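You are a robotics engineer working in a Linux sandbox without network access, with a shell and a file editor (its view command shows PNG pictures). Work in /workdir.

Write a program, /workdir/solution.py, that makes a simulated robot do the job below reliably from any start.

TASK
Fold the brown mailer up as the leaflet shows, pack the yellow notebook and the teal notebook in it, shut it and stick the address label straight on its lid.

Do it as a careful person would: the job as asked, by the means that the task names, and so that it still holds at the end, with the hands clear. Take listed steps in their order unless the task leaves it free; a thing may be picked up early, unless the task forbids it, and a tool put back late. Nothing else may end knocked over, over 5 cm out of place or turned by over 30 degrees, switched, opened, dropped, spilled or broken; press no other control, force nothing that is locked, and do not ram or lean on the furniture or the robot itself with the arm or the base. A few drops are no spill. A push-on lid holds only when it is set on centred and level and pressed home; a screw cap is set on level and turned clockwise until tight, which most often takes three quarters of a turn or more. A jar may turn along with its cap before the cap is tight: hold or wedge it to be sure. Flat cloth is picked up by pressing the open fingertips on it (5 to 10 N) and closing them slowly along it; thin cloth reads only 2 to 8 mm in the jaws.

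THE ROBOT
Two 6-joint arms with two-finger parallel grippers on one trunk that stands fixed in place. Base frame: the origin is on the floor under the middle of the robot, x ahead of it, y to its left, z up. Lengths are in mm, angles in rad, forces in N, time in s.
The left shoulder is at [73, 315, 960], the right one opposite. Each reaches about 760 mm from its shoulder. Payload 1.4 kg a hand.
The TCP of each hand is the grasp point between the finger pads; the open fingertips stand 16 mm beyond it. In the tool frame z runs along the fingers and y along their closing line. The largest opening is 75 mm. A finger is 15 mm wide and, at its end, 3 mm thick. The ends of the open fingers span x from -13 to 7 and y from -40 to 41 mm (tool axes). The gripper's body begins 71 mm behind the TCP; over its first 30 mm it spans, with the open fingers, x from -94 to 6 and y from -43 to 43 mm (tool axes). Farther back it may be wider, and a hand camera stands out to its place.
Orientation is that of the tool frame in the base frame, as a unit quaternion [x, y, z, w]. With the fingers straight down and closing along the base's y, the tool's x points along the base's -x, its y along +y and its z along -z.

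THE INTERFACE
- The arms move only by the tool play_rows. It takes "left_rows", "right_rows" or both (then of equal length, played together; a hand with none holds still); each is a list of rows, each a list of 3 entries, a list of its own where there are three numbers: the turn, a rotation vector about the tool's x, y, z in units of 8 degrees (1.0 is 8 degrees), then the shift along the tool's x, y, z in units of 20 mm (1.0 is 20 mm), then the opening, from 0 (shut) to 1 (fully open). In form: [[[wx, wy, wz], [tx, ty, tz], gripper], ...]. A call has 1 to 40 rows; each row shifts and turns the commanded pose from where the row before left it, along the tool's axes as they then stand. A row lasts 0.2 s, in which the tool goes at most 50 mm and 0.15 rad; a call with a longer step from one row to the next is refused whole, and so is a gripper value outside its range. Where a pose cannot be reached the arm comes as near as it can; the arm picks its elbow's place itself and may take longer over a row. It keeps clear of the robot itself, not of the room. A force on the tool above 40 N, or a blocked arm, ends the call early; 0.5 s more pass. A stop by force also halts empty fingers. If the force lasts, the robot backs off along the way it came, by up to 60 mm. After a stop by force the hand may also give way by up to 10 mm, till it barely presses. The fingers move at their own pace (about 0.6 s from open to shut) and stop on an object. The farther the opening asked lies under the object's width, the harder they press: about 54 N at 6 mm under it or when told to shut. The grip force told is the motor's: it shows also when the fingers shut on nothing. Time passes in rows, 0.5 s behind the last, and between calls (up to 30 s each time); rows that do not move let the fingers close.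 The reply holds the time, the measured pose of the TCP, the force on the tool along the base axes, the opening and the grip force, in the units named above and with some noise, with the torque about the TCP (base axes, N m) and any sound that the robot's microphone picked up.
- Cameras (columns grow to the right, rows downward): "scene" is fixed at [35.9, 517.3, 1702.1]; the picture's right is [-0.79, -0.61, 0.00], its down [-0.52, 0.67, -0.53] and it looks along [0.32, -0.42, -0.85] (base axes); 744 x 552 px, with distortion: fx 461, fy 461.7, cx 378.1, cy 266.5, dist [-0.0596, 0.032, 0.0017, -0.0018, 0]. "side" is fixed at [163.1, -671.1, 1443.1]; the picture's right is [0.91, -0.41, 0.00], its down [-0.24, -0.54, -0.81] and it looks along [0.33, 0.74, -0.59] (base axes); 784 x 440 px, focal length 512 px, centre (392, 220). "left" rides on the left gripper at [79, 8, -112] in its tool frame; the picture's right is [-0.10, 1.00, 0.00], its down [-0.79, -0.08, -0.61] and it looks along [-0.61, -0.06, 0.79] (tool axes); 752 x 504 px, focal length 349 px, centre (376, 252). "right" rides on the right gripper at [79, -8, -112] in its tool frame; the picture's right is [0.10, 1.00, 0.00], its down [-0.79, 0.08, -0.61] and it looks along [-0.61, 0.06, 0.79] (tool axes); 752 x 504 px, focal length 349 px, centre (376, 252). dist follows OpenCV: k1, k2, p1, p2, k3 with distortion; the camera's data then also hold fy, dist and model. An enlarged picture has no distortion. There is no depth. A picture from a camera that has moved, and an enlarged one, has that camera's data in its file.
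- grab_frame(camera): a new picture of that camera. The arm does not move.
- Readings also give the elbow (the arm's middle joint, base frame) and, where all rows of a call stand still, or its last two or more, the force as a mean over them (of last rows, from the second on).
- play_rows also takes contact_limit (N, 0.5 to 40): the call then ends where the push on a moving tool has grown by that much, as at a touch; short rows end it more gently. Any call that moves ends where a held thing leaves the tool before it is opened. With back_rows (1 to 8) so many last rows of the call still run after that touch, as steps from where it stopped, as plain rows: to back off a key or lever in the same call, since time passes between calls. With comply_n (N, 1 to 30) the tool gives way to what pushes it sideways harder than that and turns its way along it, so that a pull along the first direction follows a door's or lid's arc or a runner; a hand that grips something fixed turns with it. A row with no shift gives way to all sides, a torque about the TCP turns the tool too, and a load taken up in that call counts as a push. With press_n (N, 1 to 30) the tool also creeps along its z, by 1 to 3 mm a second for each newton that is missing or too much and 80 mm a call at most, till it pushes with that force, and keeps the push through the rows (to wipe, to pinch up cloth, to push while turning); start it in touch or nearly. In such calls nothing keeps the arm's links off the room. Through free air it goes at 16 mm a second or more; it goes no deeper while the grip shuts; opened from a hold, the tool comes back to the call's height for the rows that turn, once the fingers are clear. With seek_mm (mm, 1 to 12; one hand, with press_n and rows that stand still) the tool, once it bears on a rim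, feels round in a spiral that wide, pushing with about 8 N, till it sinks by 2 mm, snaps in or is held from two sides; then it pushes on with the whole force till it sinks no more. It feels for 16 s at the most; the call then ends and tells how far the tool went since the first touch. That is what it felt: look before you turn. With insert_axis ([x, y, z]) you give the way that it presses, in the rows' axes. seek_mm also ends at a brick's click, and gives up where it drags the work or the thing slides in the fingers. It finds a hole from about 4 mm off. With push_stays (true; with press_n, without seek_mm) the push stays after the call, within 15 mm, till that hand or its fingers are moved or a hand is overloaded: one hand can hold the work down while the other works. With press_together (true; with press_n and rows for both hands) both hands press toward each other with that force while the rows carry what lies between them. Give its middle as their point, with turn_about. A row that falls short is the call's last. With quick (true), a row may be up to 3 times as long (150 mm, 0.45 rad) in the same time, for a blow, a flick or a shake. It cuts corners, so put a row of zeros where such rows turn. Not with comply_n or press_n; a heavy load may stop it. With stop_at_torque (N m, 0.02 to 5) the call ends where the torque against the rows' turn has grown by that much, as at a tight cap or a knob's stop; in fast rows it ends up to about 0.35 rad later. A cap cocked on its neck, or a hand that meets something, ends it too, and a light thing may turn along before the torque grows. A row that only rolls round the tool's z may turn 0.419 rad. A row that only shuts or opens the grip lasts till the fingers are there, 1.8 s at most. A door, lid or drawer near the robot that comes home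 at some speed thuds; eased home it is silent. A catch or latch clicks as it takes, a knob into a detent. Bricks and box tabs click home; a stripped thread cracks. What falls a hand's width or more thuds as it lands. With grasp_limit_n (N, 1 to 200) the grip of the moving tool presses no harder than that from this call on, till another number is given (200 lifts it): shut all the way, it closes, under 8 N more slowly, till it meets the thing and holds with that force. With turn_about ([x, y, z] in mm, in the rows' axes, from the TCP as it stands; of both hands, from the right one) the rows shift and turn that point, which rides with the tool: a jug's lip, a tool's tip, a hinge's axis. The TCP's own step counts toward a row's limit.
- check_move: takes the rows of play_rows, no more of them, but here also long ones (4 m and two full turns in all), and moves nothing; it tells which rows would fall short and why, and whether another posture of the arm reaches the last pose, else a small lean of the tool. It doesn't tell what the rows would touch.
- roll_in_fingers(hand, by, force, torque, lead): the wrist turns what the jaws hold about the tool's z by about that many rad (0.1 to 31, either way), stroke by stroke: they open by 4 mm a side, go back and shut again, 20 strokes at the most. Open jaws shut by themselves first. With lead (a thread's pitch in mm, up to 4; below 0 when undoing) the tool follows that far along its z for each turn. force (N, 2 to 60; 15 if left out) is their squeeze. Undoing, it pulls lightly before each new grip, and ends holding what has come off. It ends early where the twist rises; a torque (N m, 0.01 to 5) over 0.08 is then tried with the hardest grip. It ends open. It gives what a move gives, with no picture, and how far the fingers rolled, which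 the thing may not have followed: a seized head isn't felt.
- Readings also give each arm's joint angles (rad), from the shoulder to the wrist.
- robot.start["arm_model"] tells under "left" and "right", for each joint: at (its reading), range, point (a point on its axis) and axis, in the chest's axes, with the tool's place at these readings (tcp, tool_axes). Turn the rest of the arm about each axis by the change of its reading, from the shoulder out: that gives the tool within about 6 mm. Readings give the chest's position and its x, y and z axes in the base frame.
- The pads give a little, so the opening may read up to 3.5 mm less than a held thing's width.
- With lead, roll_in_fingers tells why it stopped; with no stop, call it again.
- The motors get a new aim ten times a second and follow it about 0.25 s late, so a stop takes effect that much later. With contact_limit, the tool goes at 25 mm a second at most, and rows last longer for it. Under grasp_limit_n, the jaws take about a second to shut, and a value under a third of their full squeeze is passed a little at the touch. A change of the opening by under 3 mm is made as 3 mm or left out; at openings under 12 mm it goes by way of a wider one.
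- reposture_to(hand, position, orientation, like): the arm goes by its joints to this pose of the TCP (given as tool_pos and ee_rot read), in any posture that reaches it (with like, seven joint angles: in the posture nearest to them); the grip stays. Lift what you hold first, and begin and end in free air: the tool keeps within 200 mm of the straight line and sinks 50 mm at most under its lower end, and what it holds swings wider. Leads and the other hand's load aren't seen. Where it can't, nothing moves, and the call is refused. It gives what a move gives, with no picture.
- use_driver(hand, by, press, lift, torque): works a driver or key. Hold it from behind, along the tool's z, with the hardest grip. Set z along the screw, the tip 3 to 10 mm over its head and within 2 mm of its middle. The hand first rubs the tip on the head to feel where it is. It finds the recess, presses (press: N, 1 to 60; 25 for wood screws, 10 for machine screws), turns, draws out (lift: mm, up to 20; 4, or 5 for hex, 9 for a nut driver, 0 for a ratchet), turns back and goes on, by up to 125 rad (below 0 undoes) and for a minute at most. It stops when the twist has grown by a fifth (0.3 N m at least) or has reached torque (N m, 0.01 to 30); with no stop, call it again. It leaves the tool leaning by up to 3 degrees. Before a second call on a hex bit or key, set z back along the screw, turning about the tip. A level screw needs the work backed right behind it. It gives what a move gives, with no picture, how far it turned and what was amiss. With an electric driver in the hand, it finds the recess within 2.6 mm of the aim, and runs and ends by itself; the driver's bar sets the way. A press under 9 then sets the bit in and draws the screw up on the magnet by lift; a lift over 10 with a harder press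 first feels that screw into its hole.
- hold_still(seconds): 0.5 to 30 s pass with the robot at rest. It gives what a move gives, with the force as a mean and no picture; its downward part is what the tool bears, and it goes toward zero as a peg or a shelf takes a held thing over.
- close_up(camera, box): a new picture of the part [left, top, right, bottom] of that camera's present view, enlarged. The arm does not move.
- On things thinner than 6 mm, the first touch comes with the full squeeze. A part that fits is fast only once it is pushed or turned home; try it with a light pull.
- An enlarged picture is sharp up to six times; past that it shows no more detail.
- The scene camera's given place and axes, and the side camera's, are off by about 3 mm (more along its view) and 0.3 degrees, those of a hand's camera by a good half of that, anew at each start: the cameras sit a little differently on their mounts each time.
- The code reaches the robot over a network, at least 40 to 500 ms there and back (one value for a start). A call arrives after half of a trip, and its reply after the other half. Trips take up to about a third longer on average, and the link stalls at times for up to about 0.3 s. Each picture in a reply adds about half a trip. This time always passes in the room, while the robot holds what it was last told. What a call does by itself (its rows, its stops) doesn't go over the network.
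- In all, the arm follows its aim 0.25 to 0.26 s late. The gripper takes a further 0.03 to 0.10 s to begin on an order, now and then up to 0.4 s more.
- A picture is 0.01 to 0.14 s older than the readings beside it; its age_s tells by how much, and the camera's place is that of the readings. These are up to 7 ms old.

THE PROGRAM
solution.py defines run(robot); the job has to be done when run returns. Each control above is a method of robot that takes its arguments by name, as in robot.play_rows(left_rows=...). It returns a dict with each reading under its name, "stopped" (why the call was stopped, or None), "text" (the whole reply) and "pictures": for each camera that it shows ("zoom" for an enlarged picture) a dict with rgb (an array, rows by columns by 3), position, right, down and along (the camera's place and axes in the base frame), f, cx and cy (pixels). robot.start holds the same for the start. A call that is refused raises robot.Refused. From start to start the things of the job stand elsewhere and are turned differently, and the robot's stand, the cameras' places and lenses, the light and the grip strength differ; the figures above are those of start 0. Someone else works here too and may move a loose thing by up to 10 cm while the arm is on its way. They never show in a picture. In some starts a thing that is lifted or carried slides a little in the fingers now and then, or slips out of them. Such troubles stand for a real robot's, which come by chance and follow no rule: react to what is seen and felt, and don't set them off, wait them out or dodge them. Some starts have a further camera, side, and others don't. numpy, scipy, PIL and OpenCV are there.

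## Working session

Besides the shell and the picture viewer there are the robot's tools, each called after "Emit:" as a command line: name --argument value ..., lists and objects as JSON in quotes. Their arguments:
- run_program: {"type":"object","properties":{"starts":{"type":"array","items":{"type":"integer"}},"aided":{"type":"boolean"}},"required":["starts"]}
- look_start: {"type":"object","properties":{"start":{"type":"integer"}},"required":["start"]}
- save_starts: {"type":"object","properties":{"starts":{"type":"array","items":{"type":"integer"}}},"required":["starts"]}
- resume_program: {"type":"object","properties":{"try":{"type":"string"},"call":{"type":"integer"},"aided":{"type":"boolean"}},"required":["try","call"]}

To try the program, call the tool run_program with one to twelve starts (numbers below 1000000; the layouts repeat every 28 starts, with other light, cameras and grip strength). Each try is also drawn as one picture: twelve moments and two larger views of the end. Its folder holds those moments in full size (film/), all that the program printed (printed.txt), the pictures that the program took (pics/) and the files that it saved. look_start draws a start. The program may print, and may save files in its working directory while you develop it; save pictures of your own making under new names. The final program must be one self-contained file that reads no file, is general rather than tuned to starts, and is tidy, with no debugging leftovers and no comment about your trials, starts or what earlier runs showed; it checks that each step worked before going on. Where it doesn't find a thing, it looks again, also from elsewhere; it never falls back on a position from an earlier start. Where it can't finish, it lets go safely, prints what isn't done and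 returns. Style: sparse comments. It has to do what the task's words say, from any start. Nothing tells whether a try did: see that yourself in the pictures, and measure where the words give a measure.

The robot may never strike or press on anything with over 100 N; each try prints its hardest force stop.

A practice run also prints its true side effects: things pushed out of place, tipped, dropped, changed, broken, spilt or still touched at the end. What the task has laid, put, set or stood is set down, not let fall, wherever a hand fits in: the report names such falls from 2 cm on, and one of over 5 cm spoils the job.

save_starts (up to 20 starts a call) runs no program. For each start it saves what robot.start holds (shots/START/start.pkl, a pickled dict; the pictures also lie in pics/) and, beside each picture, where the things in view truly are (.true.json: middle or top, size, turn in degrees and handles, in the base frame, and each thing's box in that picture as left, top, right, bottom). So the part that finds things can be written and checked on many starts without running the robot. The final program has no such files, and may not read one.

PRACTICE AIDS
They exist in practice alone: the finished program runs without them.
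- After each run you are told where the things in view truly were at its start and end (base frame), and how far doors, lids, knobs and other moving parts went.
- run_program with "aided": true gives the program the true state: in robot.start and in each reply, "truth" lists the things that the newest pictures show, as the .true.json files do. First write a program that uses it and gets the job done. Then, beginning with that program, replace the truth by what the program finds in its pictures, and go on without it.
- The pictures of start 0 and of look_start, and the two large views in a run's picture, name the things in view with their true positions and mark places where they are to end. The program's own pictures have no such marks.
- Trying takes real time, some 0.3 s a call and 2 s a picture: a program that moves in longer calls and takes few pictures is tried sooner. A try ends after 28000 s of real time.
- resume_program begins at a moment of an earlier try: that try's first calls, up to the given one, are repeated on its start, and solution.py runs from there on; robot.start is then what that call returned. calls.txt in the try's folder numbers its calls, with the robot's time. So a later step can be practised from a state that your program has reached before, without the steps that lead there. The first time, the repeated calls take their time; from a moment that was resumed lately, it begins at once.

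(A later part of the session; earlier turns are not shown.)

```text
truly, at the end (base frame, mm): brown mailer middle [413.0, -9.0, 761.0], turned -84.0 degrees; yellow notebook middle [427.0, -24.0, 774.0], turned 6.0 degrees; brown mailer inside top [417.0, -9.0, 763.0], turned -84.0 degrees; teal notebook middle [425.0, 8.0, 767.0], turned 6.0 degrees; address label middle [418.0, -9.0, 826.0], turned -84.0 degrees; sample holder middle [334.0, 402.0, 776.0], turned -126.0 degrees; label feeder middle [511.0, -313.0, 797.0], turned -94.0 degrees; brown mailer right wall top middle [422.0, -104.0, 810.0], turned to 83.1 degrees (shut 90.0, open 0.0); brown mailer right front ear middle [387.0, -107.0, 785.0], turned to 89.5 degrees (shut 90.0, open 0.0); brown mailer right lid wing middle [417.0, -97.0, 808.0], turned to 88.4 degrees (shut 90.0, open 0.0); brown mailer left wall top middle [403.0, 85.0, 810.0], turned to 80.6 degrees (shut 90.0, open 0.0); brown mailer right outer wall middle [422.0, -107.0, 786.0], turned to 89.4 degrees (shut 90.0, open 0.0); brown mailer right inner wall middle [422.0, -100.0, 787.0], turned to 96.0 degrees (shut 90.0, open 0.0); brown mailer left lid wing middle [400.0, 76.0, 808.0], turned to 92.2 degrees (shut 90.0, open 0.0); brown mailer left front ear middle [368.0, 82.0, 785.0], turned to 89.5 degrees (shut 90.0, open 0.0); brown mailer left outer wall middle [403.0, 89.0, 786.0], turned to 89.5 degrees (shut 90.0, open 0.0)
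truly, parts that move: brown mailer left inner wall turns from 90 (shut) to 0 (open) degrees: 0 at the start, -0.2 to 106.1 on the way, 98.4 at the end; brown mailer left wall top turns from 90 (shut) to 0 (open) degrees: 0 at the start, -0.3 to 98.8 on the way, 80.6 at the end; brown mailer right front ear turns from 90 (shut) to 0 (open) degrees: -0 at the start, -23.8 to 146.3 on the way, 89.5 at the end; brown mailer left outer wall turns from 90 (shut) to 0 (open) degrees: 0 at the start, -0.1 to 90.6 on the way, 89.5 at the end; brown mailer front wall turns from 90 (shut) to 0 (open) degrees: 0 at the start, 0 to 144.6 on the way, 89 at the end; brown mailer left back ear turns from 90 (shut) to 0 (open) degrees: 0 at the start, -13 to 151.1 on the way, 89.6 at the end; brown mailer left front ear turns from 90 (shut) to 0 (open) degrees: -0 at the start, -23.8 to 150.9 on the way, 89.5 at the end; brown mailer right outer wall turns from 90 (shut) to 0 (open) degrees: 0 at the start, -0.1 to 90.6 on the way, 89.4 at the end

start 873782: the program ran to its end; ended at 1407 s after 508 calls; force stops 0; side effects: none; picture: runs/080_start873782/film.png
truly, at the start (base frame, mm): brown mailer middle [481.0, 75.0, 761.0], turned -109.0 degrees; yellow notebook middle [476.0, 398.0, 815.0], turned 0.0 degrees; brown mailer inside top [485.0, 74.0, 763.0], turned -109.0 degrees; teal notebook middle [464.0, 344.0, 815.0], turned 0.0 degrees; address label middle [597.0, -300.0, 835.0], turned -76.0 degrees; brown mailer right front ear middle [360.0, -12.0, 761.0], turned to -0.0 degrees (shut 90.0, open 0.0); brown mailer right inner wall middle [423.0, -91.0, 761.0], turned to 0.0 degrees (shut 90.0, open 0.0); brown mailer right wall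 top middle [432.0, -66.0, 761.0], turned to 0.0 degrees (shut 90.0, open 0.0); brown mailer right outer wall middle [441.0, -40.0, 761.0], turned to 0.0 degrees (shut 90.0, open 0.0); brown mailer front wall middle [400.0, 104.0, 761.0], turned to 0.0 degrees (shut 90.0, open 0.0); brown mailer left front ear middle [442.0, 219.0, 761.0], turned to -0.0 degrees (shut 90.0, open 0.0); brown mailer right back ear middle [521.0, -68.0, 761.0], turned to 0.0 degrees (shut 90.0, open 0.0); brown mailer left outer wall middle [522.0, 191.0, 761.0], turned to 0.0 degrees (shut 90.0, open 0.0); brown mailer left wall top middle [531.0, 217.0, 761.0], turned to 0.0 degrees (shut 90.0, open 0.0); sample holder middle [470.0, 371.0, 776.0], turned -102.0 degrees; brown mailer left inner wall middle [540.0, 242.0, 761.0], turned to 0.0 degrees (shut 90.0, open 0.0)
truly, at the end (base frame, mm): brown mailer middle [403.0, 15.0, 761.0], turned -88.0 degrees; yellow notebook middle [416.0, 9.0, 774.0], turned 2.0 degrees; brown mailer inside top [407.0, 15.0, 763.0], turned -88.0 degrees; teal notebook middle [416.0, 16.0, 767.0], turned 2.0 degrees; address label middle [408.0, 14.0, 809.0], turned -88.0 degrees; sample holder middle [470.0, 370.0, 776.0], turned -102.0 degrees; brown mailer left wall top middle [400.0, 110.0, 810.0], turned to 81.6 degrees (shut 90.0, open 0.0); brown mailer left front ear middle [364.0, 109.0, 785.0], turned to 89.5 degrees (shut 90.0, open 0.0); brown mailer left outer wall middle [400.0, 113.0, 786.0], turned to 89.5 degrees (shut 90.0, open 0.0); brown mailer left inner wall middle [400.0, 106.0, 787.0], turned to 97.5 degrees (shut 90.0, open 0.0); brown mailer left lid wing middle [399.0, 101.0, 790.0], turned to 91.4 degrees (shut 90.0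, open 0.0); brown mailer right wall top middle [406.0, -81.0, 810.0], turned to 85.4 degrees (shut 90.0, open 0.0); brown mailer left back ear middle [434.0, 111.0, 784.0], turned to 89.6 degrees (shut 90.0, open 0.0); brown mailer right front ear middle [370.0, -82.0, 785.0], turned to 89.5 degrees (shut 90.0, open 0.0); brown mailer right outer wall middle [406.0, -84.0, 786.0], turned to 89.4 degrees (shut 90.0, open 0.0); brown mailer right inner wall middle [406.0, -77.0, 786.0], turned to 93.7 degrees (shut 90.0, open 0.0)
truly, parts that move: brown mailer right front ear turns from 90 (shut) to 0 (open) degrees: -0 at the start, -24.1 to 150 on the way, 89.5 at the end; brown mailer right inner wall turns from 90 (shut) to 0 (open) degrees: 0 at the start, -0.1 to 109.9 on the way, 93.7 at the end; brown mailer right wall top turns from 90 (shut) to 0 (open) degrees: 0 at the start, -0.1 to 98 on the way, 85.4 at the end; brown mailer right outer wall turns from 90 (shut) to 0 (open) degrees: 0 at the start, -0.1 to 90.5 on the way, 89.4 at the end; brown mailer front wall turns from 90 (shut) to 0 (open) degrees: 0 at the start, 0 to 144.7 on the way, 89.1 at the end; brown mailer left front ear turns from 90 (shut) to 0 (open) degrees: -0 at the start, -24.1 to 151.7 on the way, 89.5 at the end; brown mailer right back ear turns from 90 (shut) to 0 (open) degrees: 0 at the start, -27.9 to 145.8 on the way, 89.6 at the end; brown mailer left outer wall turns from 90 (shut) to 0 (open) degrees: 0 at the start, -0.1 to 90.6 on the way, 89.5 at the end

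start 943167: the program ran to its end; ended at 1497 s after 565 calls; force stops 0; side effects: none; picture: runs/080_start943167/film.png
truly, at the start (base frame, mm): brown mailer middle [396.0, -33.0, 761.0], turned -106.0 degrees; yellow notebook middle [515.0, 329.0, 815.0], turned 0.0 degrees; brown mailer inside top [400.0, -34.0, 763.0], turned -106.0 degrees; teal notebook middle [502.0, 274.0, 815.0], turned 0.0 degrees; address label middle [568.0, -345.0, 835.0], turned -91.0 degrees; brown mailer right front ear middle [280.0, -127.0, 761.0], turned to -0.0 degrees (shut 90.0, open 0.0); brown mailer right outer wall middle [362.0, -151.0, 761.0], turned to 0.0 degrees (shut 90.0, open 0.0); brown mailer right wall top middle [355.0, -177.0, 761.0], turned to 0.0 degrees (shut 90.0, open 0.0); brown mailer right inner wall middle [347.0, -203.0, 761.0], turned to 0.0 degrees (shut 90.0, open 0.0); brown mailer front wall middle [313.0, -9.0, 761.0], turned to 0.0 degrees (shut 90.0, open 0.0); brown mailer left front ear middle [347.0, 108.0, 761.0], turned to -0.0 degrees (shut 90.0, open 0.0); brown mailer right back ear middle [444.0, -174.0, 761.0], turned to 0.0 degrees (shut 90.0, open 0.0); brown mailer left wall top middle [437.0, 111.0, 761.0], turned to 0.0 degrees (shut 90.0, open 0.0); brown mailer left outer wall middle [429.0, 85.0, 761.0], turned to 0.0 degrees (shut 90.0, open 0.0); brown mailer left inner wall middle [444.0, 137.0, 761.0], turned to 0.0 degrees (shut 90.0, open 0.0); brown mailer back wall middle [479.0, -57.0, 761.0], turned to -0.0 degrees (shut 90.0, open 0.0)
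truly, at the end (base frame, mm): brown mailer middle [398.0, -28.0, 761.0], turned -91.0 degrees; brown mailer inside top [402.0, -28.0, 763.0], turned -91.0 degrees; teal notebook middle [411.0, -28.0, 767.0], turned -1.0 degrees; address label middle [403.0, -25.0, 809.0], turned -91.0 degrees; sample holder middle [508.0, 297.0, 776.0], turned -102.0 degrees; brown mailer right wall top middle [396.0, -123.0, 810.0], turned to 84.8 degrees (shut 90.0, open 0.0); brown mailer right front ear middle [361.0, -123.0, 785.0], turned to 89.5 degrees (shut 90.0, open 0.0); brown mailer right outer wall middle [396.0, -127.0, 786.0], turned to 89.4 degrees (shut 90.0, open 0.0); brown mailer right inner wall middle [396.0, -119.0, 787.0], turned to 94.3 degrees (shut 90.0, open 0.0); brown mailer right lid wing middle [395.0, -114.0, 790.0], turned to 91.7 degrees (shut 90.0, open 0.0); brown mailer right back ear middle [431.0, -124.0, 784.0], turned to 89.6 degrees (shut 90.0, open 0.0); brown mailer left wall top middle [399.0, 67.0, 810.0], turned to 80.0 degrees (shut 90.0, open 0.0); brown mailer left front ear middle [364.0, 68.0, 785.0], turned to 89.5 degrees (shut 90.0, open 0.0); label feeder middle [609.0, -346.0, 797.0], turned -91.0 degrees; brown mailer left outer wall middle [399.0, 71.0, 786.0], turned to 89.5 degrees (shut 90.0, open 0.0); brown mailer left inner wall middle [399.0, 63.0, 787.0], turned to 99.0 degrees (shut 90.0, open 0.0)
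truly, parts that move: brown mailer right front ear turns from 90 (shut) to 0 (open) degrees: -0 at the start, -19.5 to 146.8 on the way, 89.5 at the end; brown mailer right outer wall turns from 90 (shut) to 0 (open) degrees: 0 at the start, -0.1 to 90.6 on the way, 89.4 at the end; brown mailer right wall top turns from 90 (shut) to 0 (open) degrees: 0 at the start, -0.1 to 98.2 on the way, 84.8 at the end; brown mailer right inner wall turns from 90 (shut) to 0 (open) degrees: 0 at the start, -0.1 to 110.7 on the way, 94.3 at the end; brown mailer front wall turns from 90 (shut) to 0 (open) degrees: 0 at the start, 0 to 143 on the way, 89.1 at the end; brown mailer left front ear turns from 90 (shut) to 0 (open) degrees: -0 at the start, -19.5 to 149.5 on the way, 89.5 at the end; brown mailer right back ear turns from 90 (shut) to 0 (open) degrees: 0 at the start, -30.3 to 146.4 on the way, 89.6 at the end; brown mailer left wall top turns from 90 (shut) to 0 (open) degrees: 0 at the start, -0.5 to 98.6 on the way, 80 at the end

start 339686: the program ran to its end; ended at 1676 s after 574 calls; force stops 0; side effects: none; picture: runs/080_start339686/film.png
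truly, at the start (base frame, mm): brown mailer middle [458.0, 233.0, 761.0], turned -157.0 degrees; yellow notebook middle [471.0, 473.0, 815.0], turned 0.0 degrees; brown mailer inside top [460.0, 230.0, 763.0], turned -157.0 degrees; teal notebook middle [500.0, 425.0, 815.0], turned 0.0 degrees; address label middle [375.0, -206.0, 835.0], turned -108.0 degrees; brown mailer right back ear middle [379.0, 107.0, 761.0], turned to 0.0 degrees (shut 90.0, open 0.0); brown mailer right lid wing middle [430.0, 32.0, 761.0], turned to 0.0 degrees (shut 90.0, open 0.0); brown mailer right inner wall middle [296.0, 164.0, 761.0], turned to 0.0 degrees (shut 90.0, open 0.0); brown mailer right front ear middle [312.0, 264.0, 761.0], turned to -0.0 degrees (shut 90.0, open 0.0); brown mailer right wall top middle [320.0, 175.0, 761.0], turned to 0.0 degrees (shut 90.0, open 0.0); brown mailer front wall middle [425.0, 313.0, 761.0], turned to 0.0 degrees (shut 90.0, open 0.0); brown mailer right outer wall middle [345.0, 186.0, 761.0], turned to 0.0 degrees (shut 90.0, open 0.0); sample holder middle [485.0, 449.0, 776.0], turned -58.0 degrees; label feeder middle [413.0, -218.0, 797.0], turned -108.0 degrees; brown mailer lid middle [525.0, 75.0, 761.0], turned to -0.0 degrees (shut 90.0, open 0.0); brown mailer back wall middle [492.0, 153.0, 761.0], turned to -0.0 degrees (shut 90.0, open 0.0)
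truly, at the end (base frame, mm): brown mailer middle [400.0, 50.0, 761.0], turned -90.0 degrees; yellow notebook middle [414.0, 52.0, 774.0], turned 0.0 degrees; brown mailer inside top [404.0, 50.0, 763.0], turned -90.0 degrees; teal notebook middle [414.0, 50.0, 767.0], turned 0.0 degrees; address label middle [406.0, 48.0, 809.0], turned -90.0 degrees; label feeder middle [413.0, -218.0, 797.0], turned -108.0 degrees; sample holder middle [486.0, 449.0, 776.0], turned -59.0 degrees; brown mailer left wall top middle [401.0, 145.0, 810.0], turned to 85.4 degrees (shut 90.0, open 0.0); brown mailer left front ear middle [365.0, 145.0, 785.0], turned to 89.5 degrees (shut 90.0, open 0.0); brown mailer left outer wall middle [401.0, 149.0, 786.0], turned to 89.4 degrees (shut 90.0, open 0.0); brown mailer left inner wall middle [401.0, 141.0, 786.0], turned to 93.7 degrees (shut 90.0, open 0.0); brown mailer left lid wing middle [399.0, 137.0, 790.0], turned to 91.5 degrees (shut 90.0, open 0.0); brown mailer left back ear middle [435.0, 145.0, 784.0], turned to 89.6 degrees (shut 90.0, open 0.0); brown mailer right wall top middle [400.0, -45.0, 810.0], turned to 80.5 degrees (shut 90.0, open 0.0); brown mailer front wall middle [337.0, 50.0, 785.0], turned to 89.1 degrees (shut 90.0, open 0.0); brown mailer lid middle [400.0, 50.0, 807.0], turned to 90.8 degrees (shut 90.0, open 0.0)
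truly, parts that move: brown mailer right back ear turns from 90 (shut) to 0 (open) degrees: 0 at the start, -36.3 to 144.4 on the way, 89.6 at the end; brown mailer right lid wing turns from 90 (shut) to 0 (open) degrees: 0 at the start, -0.2 to 152.6 on the way, 91 at the end; brown mailer right inner wall turns from 90 (shut) to 0 (open) degrees: 0 at the start, -0.1 to 110.2 on the way, 98.5 at the end; brown mailer right front ear turns from 90 (shut) to 0 (open) degrees: -0 at the start, -23.2 to 147.7 on the way, 89.5 at the end; brown mailer right wall top turns from 90 (shut) to 0 (open) degrees: 0 at the start, 0 to 98.4 on the way, 80.5 at the end; brown mailer front wall turns from 90 (shut) to 0 (open) degrees: 0 at the start, 0 to 144.4 on the way, 89.1 at the end; brown mailer right outer wall turns from 90 (shut) to 0 (open) degrees: 0 at the start, -0.1 to 90.6 on the way, 89.5 at the end; brown mailer lid turns from 90 (shut) to 0 (open) degrees: -0 at the start, -2.3 to 90.8 on the way, 90.8 at the end

start 929638: the program ran to its end; ended at 1656 s after 610 calls; force stops 0; side effects: none; picture: runs/080_start929638/film.png
truly, at the start (base frame, mm): brown mailer middle [351.0, 180.0, 761.0], turned -70.0 degrees; yellow notebook middle [329.0, 475.0, 815.0], turned 180.0 degrees; brown mailer inside top [355.0, 182.0, 763.0], turned -70.0 degrees; teal notebook middle [309.0, 423.0, 815.0], turned 180.0 degrees; address label middle [291.0, -187.0, 835.0], turned -93.0 degrees; brown mailer right front ear middle [314.0, 36.0, 761.0], turned to -0.0 degrees (shut 90.0, open 0.0); brown mailer front wall middle [270.0, 150.0, 761.0], turned to 0.0 degrees (shut 90.0, open 0.0); brown mailer right outer wall middle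 [394.0, 65.0, 761.0], turned to 0.0 degrees (shut 90.0, open 0.0); brown mailer right wall top middle [403.0, 40.0, 761.0], turned to 0.0 degrees (shut 90.0, open 0.0); sample holder middle [319.0, 449.0, 776.0], turned -112.0 degrees; brown mailer right inner wall middle [413.0, 15.0, 761.0], turned to 0.0 degrees (shut 90.0, open 0.0); label feeder middle [332.0, -189.0, 797.0], turned -93.0 degrees; brown mailer left inner wall middle [289.0, 346.0, 761.0], turned to 0.0 degrees (shut 90.0, open 0.0); brown mailer right back ear middle [474.0, 95.0, 761.0], turned to 0.0 degrees (shut 90.0, open 0.0); brown mailer left wall top middle [299.0, 321.0, 761.0], turned to 0.0 degrees (shut 90.0, open 0.0); brown mailer left front ear middle [228.0, 265.0, 761.0], turned to -0.0 degrees (shut 90.0, open 0.0)
truly, at the end (base frame, mm): brown mailer middle [402.0, 3.0, 761.0], turned -90.0 degrees; yellow notebook middle [415.0, 4.0, 774.0], turned 0.0 degrees; brown mailer inside top [406.0, 3.0, 763.0], turned -90.0 degrees; teal notebook middle [415.0, 5.0, 767.0], turned 0.0 degrees; address label middle [406.0, 3.0, 809.0], turned -90.0 degrees; sample holder middle [319.0, 449.0, 776.0], turned -111.0 degrees; label feeder middle [332.0, -189.0, 797.0], turned -93.0 degrees; brown mailer right wall top middle [402.0, -92.0, 810.0], turned to 80.4 degrees (shut 90.0, open 0.0); brown mailer left wall top middle [403.0, 99.0, 810.0], turned to 85.3 degrees (shut 90.0, open 0.0); brown mailer right outer wall middle [402.0, -95.0, 786.0], turned to 89.5 degrees (shut 90.0, open 0.0); brown mailer left outer wall middle [403.0, 102.0, 786.0], turned to 89.4 degrees (shut 90.0, open 0.0); brown mailer right inner wall middle [402.0, -88.0, 787.0], turned to 98.6 degrees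 (shut 90.0, open 0.0); brown mailer right lid wing middle [400.0, -83.0, 790.0], turned to 91.6 degrees (shut 90.0, open 0.0); brown mailer left inner wall middle [403.0, 95.0, 786.0], turned to 93.8 degrees (shut 90.0, open 0.0); brown mailer left lid wing middle [401.0, 90.0, 790.0], turned to 92.1 degrees (shut 90.0, open 0.0); brown mailer left back ear middle [437.0, 98.0, 784.0], turned to 89.6 degrees (shut 90.0, open 0.0)
truly, parts that move: brown mailer right front ear turns from 90 (shut) to 0 (open) degrees: -0 at the start, -17.8 to 146.8 on the way, 89.5 at the end; brown mailer front wall turns from 90 (shut) to 0 (open) degrees: 0 at the start, 0 to 142.4 on the way, 89.1 at the end; brown mailer right outer wall turns from 90 (shut) to 0 (open) degrees: 0 at the start, -0.1 to 90.6 on the way, 89.5 at the end; brown mailer right wall top turns from 90 (shut) to 0 (open) degrees: 0 at the start, 0 to 98.1 on the way, 80.4 at the end; brown mailer right inner wall turns from 90 (shut) to 0 (open) degrees: 0 at the start, -0.1 to 110.7 on the way, 98.6 at the end; brown mailer left inner wall turns from 90 (shut) to 0 (open) degrees: 0 at the start, -0.1 to 108.1 on the way, 93.8 at the end; brown mailer right back ear turns from 90 (shut) to 0 (open) degrees: 0 at the start, -27.9 to 144.3 on the way, 89.6 at the end; brown mailer left wall top turns from 90 (shut) to 0 (open) degrees: 0 at the start, -0.1 to 98.9 on the way, 85.3 at the end

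start 970871: the program ran to its end; ended at 1510 s after 547 calls; force stops 0; side effects: none; picture: runs/080_start970871/film.png
truly, at the start (base frame, mm): brown mailer middle [442.0, -94.0, 761.0], turned 66.0 degrees; yellow notebook middle [582.0, 235.0, 815.0], turned -180.0 degrees; brown mailer inside top [439.0, -92.0, 763.0], turned 66.0 degrees; teal notebook middle [589.0, 180.0, 815.0], turned -180.0 degrees; address label middle [461.0, -432.0, 835.0], turned -128.0 degrees; brown mailer right lid wing middle [325.0, 71.0, 761.0], turned to 0.0 degrees (shut 90.0, open 0.0); brown mailer left back ear middle [315.0, -172.0, 761.0], turned to 0.0 degrees (shut 90.0, open 0.0); brown mailer left wall top middle [382.0, -231.0, 761.0], turned to 0.0 degrees (shut 90.0, open 0.0); brown mailer left outer wall middle [393.0, -206.0, 761.0], turned to 0.0 degrees (shut 90.0, open 0.0); brown mailer left inner wall middle [371.0, -256.0, 761.0], turned to 0.0 degrees (shut 90.0, open 0.0); brown mailer right back ear middle [413.0, 52.0, 761.0], turned to 0.0 degrees (shut 90.0, open 0.0); brown mailer left front ear middle [471.0, -240.0, 761.0], turned to -0.0 degrees (shut 90.0, open 0.0); brown mailer left lid wing middle [241.0, -120.0, 761.0], turned to 0.0 degrees (shut 90.0, open 0.0); brown mailer lid middle [285.0, -25.0, 761.0], turned to -0.0 degrees (shut 90.0, open 0.0); brown mailer back wall middle [363.0, -59.0, 761.0], turned to -0.0 degrees (shut 90.0, open 0.0); brown mailer tuck flap middle [211.0, 8.0, 761.0], turned to -0.0 degrees (shut 90.0, open 0.0)
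truly, at the end (base frame, mm): brown mailer middle [405.0, -21.0, 761.0], turned -90.0 degrees; yellow notebook middle [417.0, -20.0, 774.0], turned 0.0 degrees; brown mailer inside top [409.0, -21.0, 763.0], turned -90.0 degrees; teal notebook middle [418.0, -23.0, 767.0], turned 0.0 degrees; address label middle [411.0, -22.0, 809.0], turned -90.0 degrees; label feeder middle [493.0, -457.0, 797.0], turned -128.0 degrees; brown mailer right wall top middle [405.0, -116.0, 810.0], turned to 79.8 degrees (shut 90.0, open 0.0); brown mailer right outer wall middle [405.0, -120.0, 786.0], turned to 89.5 degrees (shut 90.0, open 0.0); brown mailer right inner wall middle [405.0, -113.0, 787.0], turned to 99.2 degrees (shut 90.0, open 0.0); brown mailer right lid wing middle [404.0, -107.0, 790.0], turned to 92.5 degrees (shut 90.0, open 0.0); brown mailer left wall top middle [405.0, 74.0, 810.0], turned to 81.9 degrees (shut 90.0, open 0.0); brown mailer left front ear middle [370.0, 74.0, 785.0], turned to 89.5 degrees (shut 90.0, open 0.0); brown mailer left outer wall middle [405.0, 77.0, 786.0], turned to 89.5 degrees (shut 90.0, open 0.0); brown mailer left inner wall middle [405.0, 70.0, 787.0], turned to 97.2 degrees (shut 90.0, open 0.0); brown mailer left lid wing middle [404.0, 66.0, 790.0], turned to 88.7 degrees (shut 90.0, open 0.0); brown mailer left back ear middle [440.0, 74.0, 784.0], turned to 89.6 degrees (shut 90.0, open 0.0)
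truly, parts that move: brown mailer right lid wing turns from 90 (shut) to 0 (open) degrees: 0 at the start, -0.5 to 154.9 on the way, 92.5 at the end; brown mailer left back ear turns from 90 (shut) to 0 (open) degrees: 0 at the start, -27.9 to 150.3 on the way, 89.6 at the end; brown mailer left wall top turns from 90 (shut) to 0 (open) degrees: 0 at the start, -0.1 to 98.4 on the way, 81.9 at the end; brown mailer left outer wall turns from 90 (shut) to 0 (open) degrees: 0 at the start, -0.1 to 90.6 on the way, 89.5 at the end; brown mailer left inner wall turns from 90 (shut) to 0 (open) degrees: 0 at the start, -0.1 to 102.8 on the way, 97.2 at the end; brown mailer right back ear turns from 90 (shut) to 0 (open) degrees: 0 at the start, -13.1 to 142.1 on the way, 89.6 at the end; brown mailer left front ear turns from 90 (shut) to 0 (open) degrees: -0 at the start, -20.8 to 151.3 on the way, 89.5 at the end; brown mailer left lid wing turns from 90 (shut) to 0 (open) degrees: 0 at the start, 0 to 153.2 on the way, 88.7 at the end

start 435981: the program ran to its end; ended at 1557 s after 524 calls; force stops 0; side effects: sampler lid is still touched; sampler flap is still touched; picture: runs/080_start435981/film.png
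truly, at the start (base frame, mm): brown mailer middle [340.0, -13.0, 761.0], turned -104.0 degrees; yellow notebook middle [358.0, 367.0, 815.0], turned -180.0 degrees; brown mailer inside top [344.0, -14.0, 763.0], turned -104.0 degrees; teal notebook middle [385.0, 318.0, 815.0], turned -180.0 degrees; address label middle [489.0, -255.0, 835.0], turned -76.0 degrees; brown mailer front wall middle [256.0, 8.0, 762.0], turned to 0.0 degrees (shut 90.0, open 0.0); brown mailer right front ear middle [227.0, -110.0, 761.0], turned to 0.0 degrees (shut 90.0, open 0.0); brown mailer right outer wall middle [310.0, -131.0, 761.0], turned to 0.0 degrees (shut 90.0, open 0.0); brown mailer left inner wall middle [383.0, 159.0, 761.0], turned to 0.0 degrees (shut 90.0, open 0.0); sample holder middle [371.0, 343.0, 776.0], turned -61.0 degrees; brown mailer left front ear middle [287.0, 127.0, 762.0], turned to -0.0 degrees (shut 90.0, open 0.0); brown mailer left wall top middle [377.0, 132.0, 761.0], turned to 0.0 degrees (shut 90.0, open 0.0); brown mailer right wall top middle [303.0, -158.0, 761.0], turned to 0.0 degrees (shut 90.0, open 0.0); brown mailer left outer wall middle [370.0, 106.0, 762.0], turned to -0.0 degrees (shut 90.0, open 0.0); brown mailer right inner wall middle [296.0, -184.0, 761.0], turned to 0.0 degrees (shut 90.0, open 0.0); brown mailer back wall middle [424.0, -34.0, 761.0], turned to -0.0 degrees (shut 90.0, open 0.0)
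truly, at the end (base frame, mm): brown mailer middle [348.0, -28.0, 880.0], turned 144.0 degrees; yellow notebook middle [337.0, -44.0, 883.0], turned -140.0 degrees; brown mailer inside top [345.0, -32.0, 879.0], turned 144.0 degrees; teal notebook middle [352.0, -21.0, 892.0], turned -141.0 degrees; address label middle [489.0, -255.0, 835.0], turned -76.0 degrees; brown mailer lid middle [284.0, -144.0, 917.0], turned to -23.0 degrees (shut 90.0, open 0.0); brown mailer tuck flap middle [279.0, -179.0, 955.0], turned to 123.6 degrees (shut 90.0, open 0.0); brown mailer right front ear middle [300.0, 28.0, 952.0], turned to 89.5 degrees (shut 90.0, open 0.0); brown mailer right lid wing middle [230.0, -95.0, 966.0], turned to 92.0 degrees (shut 90.0, open 0.0); brown mailer front wall middle [389.0, -8.0, 929.0], turned to 90.6 degrees (shut 90.0, open 0.0); brown mailer back wall middle [305.0, -79.0, 868.0], turned to 88.1 degrees (shut 90.0, open 0.0); brown mailer right inner wall middle [279.0, 6.0, 935.0], turned to 85.6 degrees (shut 90.0, open 0.0); brown mailer right outer wall middle [274.0, 9.0, 938.0], turned to 89.4 degrees (shut 90.0, open 0.0); brown mailer left lid wing middle [358.0, -188.0, 897.0], turned to 91.6 degrees (shut 90.0, open 0.0); brown mailer right wall top middle [275.0, -7.0, 955.0], turned to 93.5 degrees (shut 90.0, open 0.0); brown mailer left wall top middle [417.0, -110.0, 880.0], turned to 80.5 degrees (shut 90.0, open 0.0)
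truly, parts that move: brown mailer front wall turns from 90 (shut) to 0 (open) degrees: 0 at the start, 0 to 146.7 on the way, 90.6 at the end; brown mailer right front ear turns from 90 (shut) to 0 (open) degrees: 0 at the start, -28 to 147.6 on the way, 89.5 at the end; brown mailer right outer wall turns from 90 (shut) to 0 (open) degrees: 0 at the start, -0.1 to 90.6 on the way, 89.4 at the end; brown mailer left inner wall turns from 90 (shut) to 0 (open) degrees: 0 at the start, -0.1 to 110.6 on the way, 98.5 at the end; brown mailer left front ear turns from 90 (shut) to 0 (open) degrees: -0 at the start, -28 to 150.7 on the way, 89.6 at the end; brown mailer left wall top turns from 90 (shut) to 0 (open) degrees: 0 at the start, -0.1 to 98.9 on the way, 80.5 at the end; brown mailer right wall top turns from 90 (shut) to 0 (open) degrees: 0 at the start, 0 to 98.1 on the way, 93.5 at the end; brown mailer left outer wall turns from 90 (shut) to 0 (open) degrees: -0 at the start, -0.1 to 90.6 on the way, 89.5 at the end
```

```bash
cd /workdir; for n in 305488 769830 769897 518898 881949 399174 873782 943167 339686 929638 970871 435981; do echo "#### $n"; grep -h "MODE\|found held\|^hold\|^packed\|swept\|Trying\|STUCK\|label held\|label stuck\|Not done" runs/080_start$n/notes.txt | sed -E 's/#[0-9]+ \[[^]]*\] -?[0-9.]+ //' | cut -c1-130; done
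```

```text
#### 305488
MODE 
found held teal [0.62, 2.0, -16.0, 1.15] err [ -5.  -16.5  -0.1]
hold [29.4 -1.1]
packed teal 1.0 -1.0 [ 5.1 13.4  5.5] tilt180
found held yellow [0.6, 8.0, -22.0, 0.0] err [ -0.7 -21.1  -1.1]
hold [34.5 -7.8]
packed yellow 0.9428285 -0.58701485 [ 7.6 12.7 12.5] tilt180
found label held [0.72, 2.87, 1.79] err [-1.1  0.5  1.3] -0.6
found label stuck [0.88, 2.0, 2.0, -0.0] err [0.9 0.5 2. ] -0.3
#### 769830
MODE 
found held teal [0.71, 2.0, -8.0, -1.15] err [-1.  -9.4 -1.4]
hold [21.1 -2.6]
packed teal 0.71428573 -1.0 [-0.2 13.4  5.5] tilt180
found held yellow [0.67, 6.0, -3.0, 1.15] err [-1.5 -8.6 -2.6]
hold [18.7 -6.1]
packed yellow 0.59871763 -1.0 [-2.1 13.1 12.5] tilt180
Trying again to fold a wing of the lid: the flap has slipped off the fingertip.
found label held [0.57, 1.43, 2.26] err [ 0.9 -2.1 -0.8] -0.5
found label stuck [0.87, -4.0, -2.0, -0.0] err [-0.7  0.7  2. ] -0.4
#### 769897
MODE off
found held teal [0.66, -20.0, -10.0, -0.0] err [ -0.2 -14.   -0.1]
hold [20. 20.]
packed teal 0.6857143 -1.0 [-0.8 12.1  5.5] tilt180
found held yellow [0.68, 30.0, -8.0, -1.15] err [ -0.3 -11.2  -0.3]
hold [ 21.2 -30. ]
packed yellow 0.7141229 -1.0 [-1.6 13.  12.5] tilt180
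found label held [0.64, -1.04, 4.5] err [ 0.3  0.  -0.6] -1.0
found label stuck [0.93, 2.0, 3.0, 0.0] err [-0.3  1.2  2. ] -0.7
#### 518898
MODE off
found held teal [0.63, -17.97, -16.32, 8.02] err [-1.7 -9.7 -1.3]
hold [12.2 23.1]
packed teal 1.0 -1.0 [ 3.5 13.1  5.5] tilt180
found held yellow [0.67, 25.0, -11.98, 1.15] err [ -1.1 -13.5  -0.5]
hold [ 18.8 -24.4]
packed yellow 0.721356 -1.0 [-1.3 14.3 12.5] tilt180
found label held [0.65, 2.47, 1.75] err [-1.5 -0.6  0.6] -1.6
found label stuck [0.93, -3.0, 0.0, 1.15] err [-1.2  0.3  2. ] 0.1
#### 881949
MODE raw
found held teal [0.72, -23.0, -7.0, 0.0] err [-2.4 -7.8 -1.7]
hold [20.1 23.5]
packed teal 0.42857143 -1.0 [-14.3  10.    5.5] tilt180
found held yellow [0.68, 29.0, -10.0, -0.0] err [ -1.2 -12.5  -2.7]
hold [ 19.9 -29.3]
packed yellow 0.8086944 0.7387978 [31.8  6.2 35.5] tilt163
swept [15.9  7.5 12.5] tilt180 #385 B=(416.1,-44.7,-85.0) lid=-1 |r e=[ 2.2  0.5 -1.8] F=[ 0.2 -1.4  3.3] w=0
packed yellow 0.93005425 -0.9765585 [15.2  6.1 12.5] tilt180
found label held [0.73, -0.5, 1.5] err [ 2.4  0.2 -1.3] -0.6
found label stuck [0.64, -1.84, -2.07, 2.29] err [  4.2  -0.2 -14. ] 0.6
#### 399174
MODE raw
found held teal [0.69, -22.0, -12.0, 1.15] err [ -2.2 -13.5  -0.5]
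hold [18.8 22.6]
packed teal 0.42857143 -1.0 [-15.4  13.3   5.5] tilt180
found held yellow [0.5, 25.0, -9.0, -0.0] err [ -4.8 -11.3  -0.1]
hold [ -6.6 -25.6]
packed yellow 0.7053544 1.0 [32.2  9.6 34.5] tilt162
swept [16.3 11.1 12.5] tilt180 #383 B=(429.7,37.0,-84.1) lid=4 |l e=[-0.4  0.2 -2.9] F=[-0.4 -1.   2.1] w=0
packed yellow 0.94227296 -0.92215556 [14.8 11.5 12.5] tilt180
Trying again to bend the tuck flap: the right hand has met something on its way.
found label held [0.68, 1.43, 1.51] err [ 2.2  0.3 -2.4] -0.7
found label stuck [0.65, 14.5, -5.24, 6.88] err [ -1.7 -13.9 -15. ] 6.3
Not done well: the label is off the middle of the lid, or askew.
#### 873782
MODE off
found held teal [0.64, -19.84, -9.99, 1.15] err [ -0.2 -12.4  -1. ]
hold [18.9 20.7]
packed teal 0.72251344 -1.0 [ 0.9 13.3  5.5] tilt180
found held yellow [0.64, 28.0, -12.0, 0.0] err [ -2.2 -14.8  -0. ]
hold [  5.4 -28.1]
packed yellow 0.995262 -1.0 [ 4.2 14.4 12.5] tilt180
found label held [0.74, -0.04, 2.0] err [ 0.2 -0.1  1.2] -1.2
found label stuck [0.96, 0.0, 2.0, 0.0] err [0.5 0.6 2. ] -0.1
#### 943167
MODE 
found held teal [0.71, 3.0, -6.0, 0.0] err [ -2.4 -10.4  -1.5]
hold [20. -3.]
packed teal 0.89810616 -1.0 [ 1.5 13.1  5.5] tilt180
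found held yellow [0.62, 7.0, -20.0, 1.15] err [ -1.5 -20.6  -0.9]
hold [18.8 -6.3]
packed yellow 0.75030273 -0.97323227 [ 2.  13.9 12.5] tilt180
found label held [0.64, 0.98, 2.0] err [-0.5 -0.4  1.3] -0.3
found label stuck [0.92, -4.0, 3.0, -0.0] err [0.7 0.7 2. ] 0.2
#### 339686
MODE 
found held teal [0.71, 4.0, -16.0, 1.15] err [ -2.2 -12.2  -1.5]
hold [18.9 -3.2]
packed teal 0.9798563 -1.0 [ 2.2 13.   5.5] tilt180
found held yellow [0.65, 4.0, -6.0, 1.15] err [ -3.5 -11.6  -0.1]
hold [18.9 -3.1]
packed yellow 0.67691267 -1.0 [-0.8 13.8 12.5] tilt180
found label held [0.68, -1.05, 2.25] err [-0.1  1.5 -0.2] -1.2
found label stuck [0.83, 2.0, 3.0, -1.15] err [0.  0.8 2. ] -1.3
#### 929638
MODE 
Trying again to lift a side flap: the left hand has met something on its way.
found held teal [0.65, 6.04, -8.92, 2.29] err [  0. -13.  -0.]
hold [17.7 -4.9]
packed teal 0.71428573 -1.0 [-4.1 13.4  5.5] tilt180
found held yellow [0.67, 0.0, -6.0, 0.0] err [ -1.  -11.    0.6]
hold [20.1  0.5]
packed yellow 0.7082834 -0.9194597 [ 2.3 17.3 12.5] tilt180
found label held [0.7, 0.98, 1.75] err [ 0.9 -1.1 -2.2] -0.8
found label stuck [0.91, 2.0, 1.0, 1.15] err [-2.3 -0.9  2. ] 0.5
#### 970871
MODE off
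found held teal [0.69, -19.0, -12.0, -0.0] err [  0.1 -10.9  -0.9]
hold [28.4 19.8]
packed teal 0.80411565 -1.0 [ 1.4 13.5  5.5] tilt180
found held yellow [0.67, 26.0, -7.0, 0.0] err [-0.7 -7.9 -1.7]
hold [ 19.9 -26.6]
packed yellow 0.7206399 -0.9893076 [-2.2 14.1 12.5] tilt180
found label held [0.56, 0.48, 2.25] err [-1.  -0.7 -1.1] -0.4
found label stuck [0.9, 0.0, 3.0, 0.0] err [-1.4 -0.7  2. ] -0.2
#### 435981
MODE raw
found held teal [0.69, -21.0, -8.98, 1.15] err [ -1.4 -12.1  -1.3]
hold [18.9 21.6]
packed teal 0.54285717 -1.0 [-16.8  15.8   5.5] tilt180
found held yellow [0.67, 29.0, -5.0, 0.0] err [-2.7 -9.  -1.7]
hold [ 19.9 -29.1]
packed yellow 0.6746808 -0.17144975 [34.8  6.9 35.5] tilt162
STUCK the mailer is not in sight
```

```bash
cd /workdir && sed -n '/== shut the lid 0/,$p' runs/080_start435981/notes.txt | cut -c1-210 | head -60; echo; sed -n '/== shut the lid 0/,$p' runs/080_start881949/notes.txt | cut -c1-190 | head -24
```

```text
== shut the lid 0 #488 t=1436 real=1896 cpu=149
fit right [ 21.3 -16.9  34.5] 13.6
settle [412.9 -14.9 -84.2] 10 -> None -10 1
glance 118/127 x+1.2 y-1.3
arc #491 B=(414.6,-16.6,-84.2) lid=11 wingR=94 tuck=109 |r e=[ 1.2 -6.6 -7.6] F=[ 0.6 -0.  -4.9] w=39
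arc #492 B=(414.4,-16.6,-84.4) wingR=92 tuck=137 |r e=[ 0.8 -7.8  1. ] F=[-0.7  1.3 -5.3] w=20
wiped 1.6 25.5 #493 B=(414.4,-16.6,-84.4) tuck=139 |r e=[ 2.9 -5.7 -3.2] F=[ 0.2 -0.1 -4.3] w=23
lid 24 3.4 #494 B=(414.4,-16.6,-84.4) lid=12 wingR=93 |r e=[ 2.3 17.9  1.9] F=[ 0.7 -2.9 -4.1] w=23
lid 37 3.7 #495 B=(402.6,-16.6,-84.2) topR=89 innerR=90 lid=17 wingR=97 tuck=145 |r e=[-0.1 18.6 10.1] F=[ 0.3 -2.5 -4.4] w=23
lid 50 4.5 #496 B=(391.2,-14.6,-84.3) topR=95 innerR=85 lid=20 wingR=102 tuck=156 |r e=[-2.5 23.4 23.5] F=[-0.8 -1.5 -6.5] w=23
lid 63 6.6 #497 B=(384.8,-11.6,-85.3) lid=23 wingR=108 tuck=171 |r e=[-3.5 31.8 41.1] F=[-1.5 -3.  -7.3] w=24
lid 76 27.2 #498 B=(384.8,-11.6,-85.3 z763 t1) topR=96 innerR=84 lid=34 wingR=126 tuck=172 |r e=[-4.4 29.7 55.2] F=[-1.9 -3.  -9.6] w=26
free 77 #499 B=(376.1,-12.7,-87.9)  |r e=[-8.  25.4 35.4] F=[-1.  -1.2 -8.2] w=28
free 78 #500 B=(361.8,-14.6,-90.0) topR=95 innerR=85 back=91 lid=29 wingR=102 tuck=138 |r e=[-5.1 19.1 14.7] F=[-0.2 -2.8 -4.2] w=29
free 80 #501 B=(361.8,-14.6,-90.0) topR=94 lid=17 wingR=92 tuck=132 |r e=[-3.1 26.9 19.7] F=[-0.9 -3.2 -6.6] w=33
free 86 #502 B=(357.3,-16.7,-87.0 z763 t1) back=90 lid=6 tuck=119 |r e=[-2.1 36.7 30.3] F=[ -2.   -3.3 -12.4] w=36
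free 91 #503 B=(356.4,-17.6,-86.2 z767 t5) lid=5 tuck=121 |r e=[-2.  43.6 36.6] F=[ -2.6  -3.7 -16.4] w=33
resync right 83 [-4.5 -2.6 -3.9]
resync right 84 [  0.6 -22.5   6.1]
resync left 95 [-1.9 17.1 -7.3]
resync right 0 [ -1.3 -26.8 -11.5]
look q=0.07 n=298 risc unsure err: x+91.8 y+1.8 yaw+79.3 front-4.0 lid+104.2 #511 B=(329.3,-9.9,-164.1 z805 t18) front=92 back=91 lid=-14
resync left 0 [-1.9  0.6 -1.8]
look q=0.09 n=356 riscle unsure err: x-9.0 y-57.6 yaw-96.2 back+5.3 lid+65.1 #515 B=(321.4,41.2,-163.2 z816 t16) back=88 tuck=122
resync right 1 [ 7.7 21.5 -5.5]
look q=0.26 n=320 scleri err: x-28.8 y+41.0 yaw+47.4 back-31.6 lid+101.6 #518 B=(341.6,-57.8,-126.9 z848 t18) 
resync left 1 [ 3.7 -2.4  8.1]
look q=0.03 n=528 lerile unsure err: x+58.6 y+59.0 yaw+41.6 front-2.9 lid+117.8 #521 B=(352.2,-63.7,-127.2 z828 t9) front=91 lid=-28 tuck=123
resync right 1 [-9.7  2.6 -1.6]
look q=0.06 n=359 rileri err: x+53.9 y+14.0 yaw+132.6 front-2.4 lid+105.9 #524 B=(348.6,-29.6,144.1 z880 t39) lid=-23
STUCK the mailer is not in sight

== shut the lid 0 #475 t=1239 real=1543 cpu=96
fit right [ 25.3 -16.6  34.5] 12.8
settle [412.2 -41.3 -88. ] 11 -> None -9 1
resync right 2 [ 1.9 -0.3 -2. ]
glance 107/123 
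arc #478 B=(412.1,-42.8,-87.9) tuck=109 lid=10 |r e=[  0.9 -12.4  -8.3] F=[-0.4  1.6 -6.5] w=37
  [479] stopped in r .. stopped in row 6 (right hand): the held thing left the tool; the commanded pose is now the measured one
arc #480 B=(412.3,-42.3,-87.9) tuck=140 lid=4 |r e=[ 0.2 -5.5  1.2] F=[-1.1  1.6 -6.1] w=21
wiped 1.6 27.1 #481 B=(412.3,-42.3,-87.9) lid=8 |r e=[ 2.4 -1.6 -4.3] F=[ 0.4 -0.5 -4.2] w=24
lid 24 4.6 #482 B=(412.3,-42.3,-87.9) lid=16 back=92 |r e=[ 2.1 10.8 -2.4] F=[ 0.8 -2.2 -3.1] w=24
lid 37 4.2 #483 B=(412.3,-42.3,-87.9) tuck=139 lid=33 |r e=[ 1.3  5.3 -2.2] F=[ 0.5 -1.5 -2.7] w=24
lid 50 4.2 #484 B=(411.8,-42.8,-87.8) lid=47 |r e=[ 1.5  3.9 -1.4] F=[ 0.6 -1.9 -1.4] w=24
lid 63 5.2 #485 B=(411.8,-42.8,-87.8) tuck=137 lid=63 |r e=[ 1.6  1.6 -3.8] F=[ 0.3 -2.3 -1.1] w=24
lid 76 4.7 #486 B=(409.8,-43.3,-87.9) lid=77 |r e=[ 1.5  0.4 -3.6] F=[ 0.5 -2.3 -1.2] w=24
free 77 #487 B=(409.2,-43.3,-88.1) tuck=125 |r e=[ 2.   0.6 -2.4] F=[-0.2 -1.6 -1.4] w=28
free 78 #488 B=(410.9,-42.8,-88.7) tuck=114 lid=75 |r e=[0.6 2.  0.7] F=[-0.2 -1.  -2.6] w=32
free 80 #489 B=(410.9,-42.8,-88.7) tuck=97 lid=82 |r e=[ 0.5  1.2 -5. ] F=[ 0.1 -1.4 -0.9] w=35
free 86 #490 B=(410.9,-42.8,-88.7) tuck=93 lid=86 wingR=90 |r e=[ 0.8  2.7 -2.4] F=[-0.2 -0.7 -2.9] w=38
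free 91 #491 B=(411.0,-42.8,-88.7) tuck=91 lid=89 wingR=89 |r e=[0.3 2.5 1.5] F=[-0.2 -0.4 -5.9] w=38
pressed #493 B=(411.0,-42.8,-88.7)  |r e=[0.4 2.8 0.1] F=[ -0.2  -0.5 -11.6] w=38
resync right 0 [-0.6 -0.5  0.7]
resync right 1 [-2.2  1.9  1.6]
look q=0.70 n=295 risc err: x+1.2 lid+10.0 #500 B=(411.0,-42.8,-88.7) tuck=97 lid=80
== stick the label on 0 #501 t=1305 real=1628 cpu=99
```

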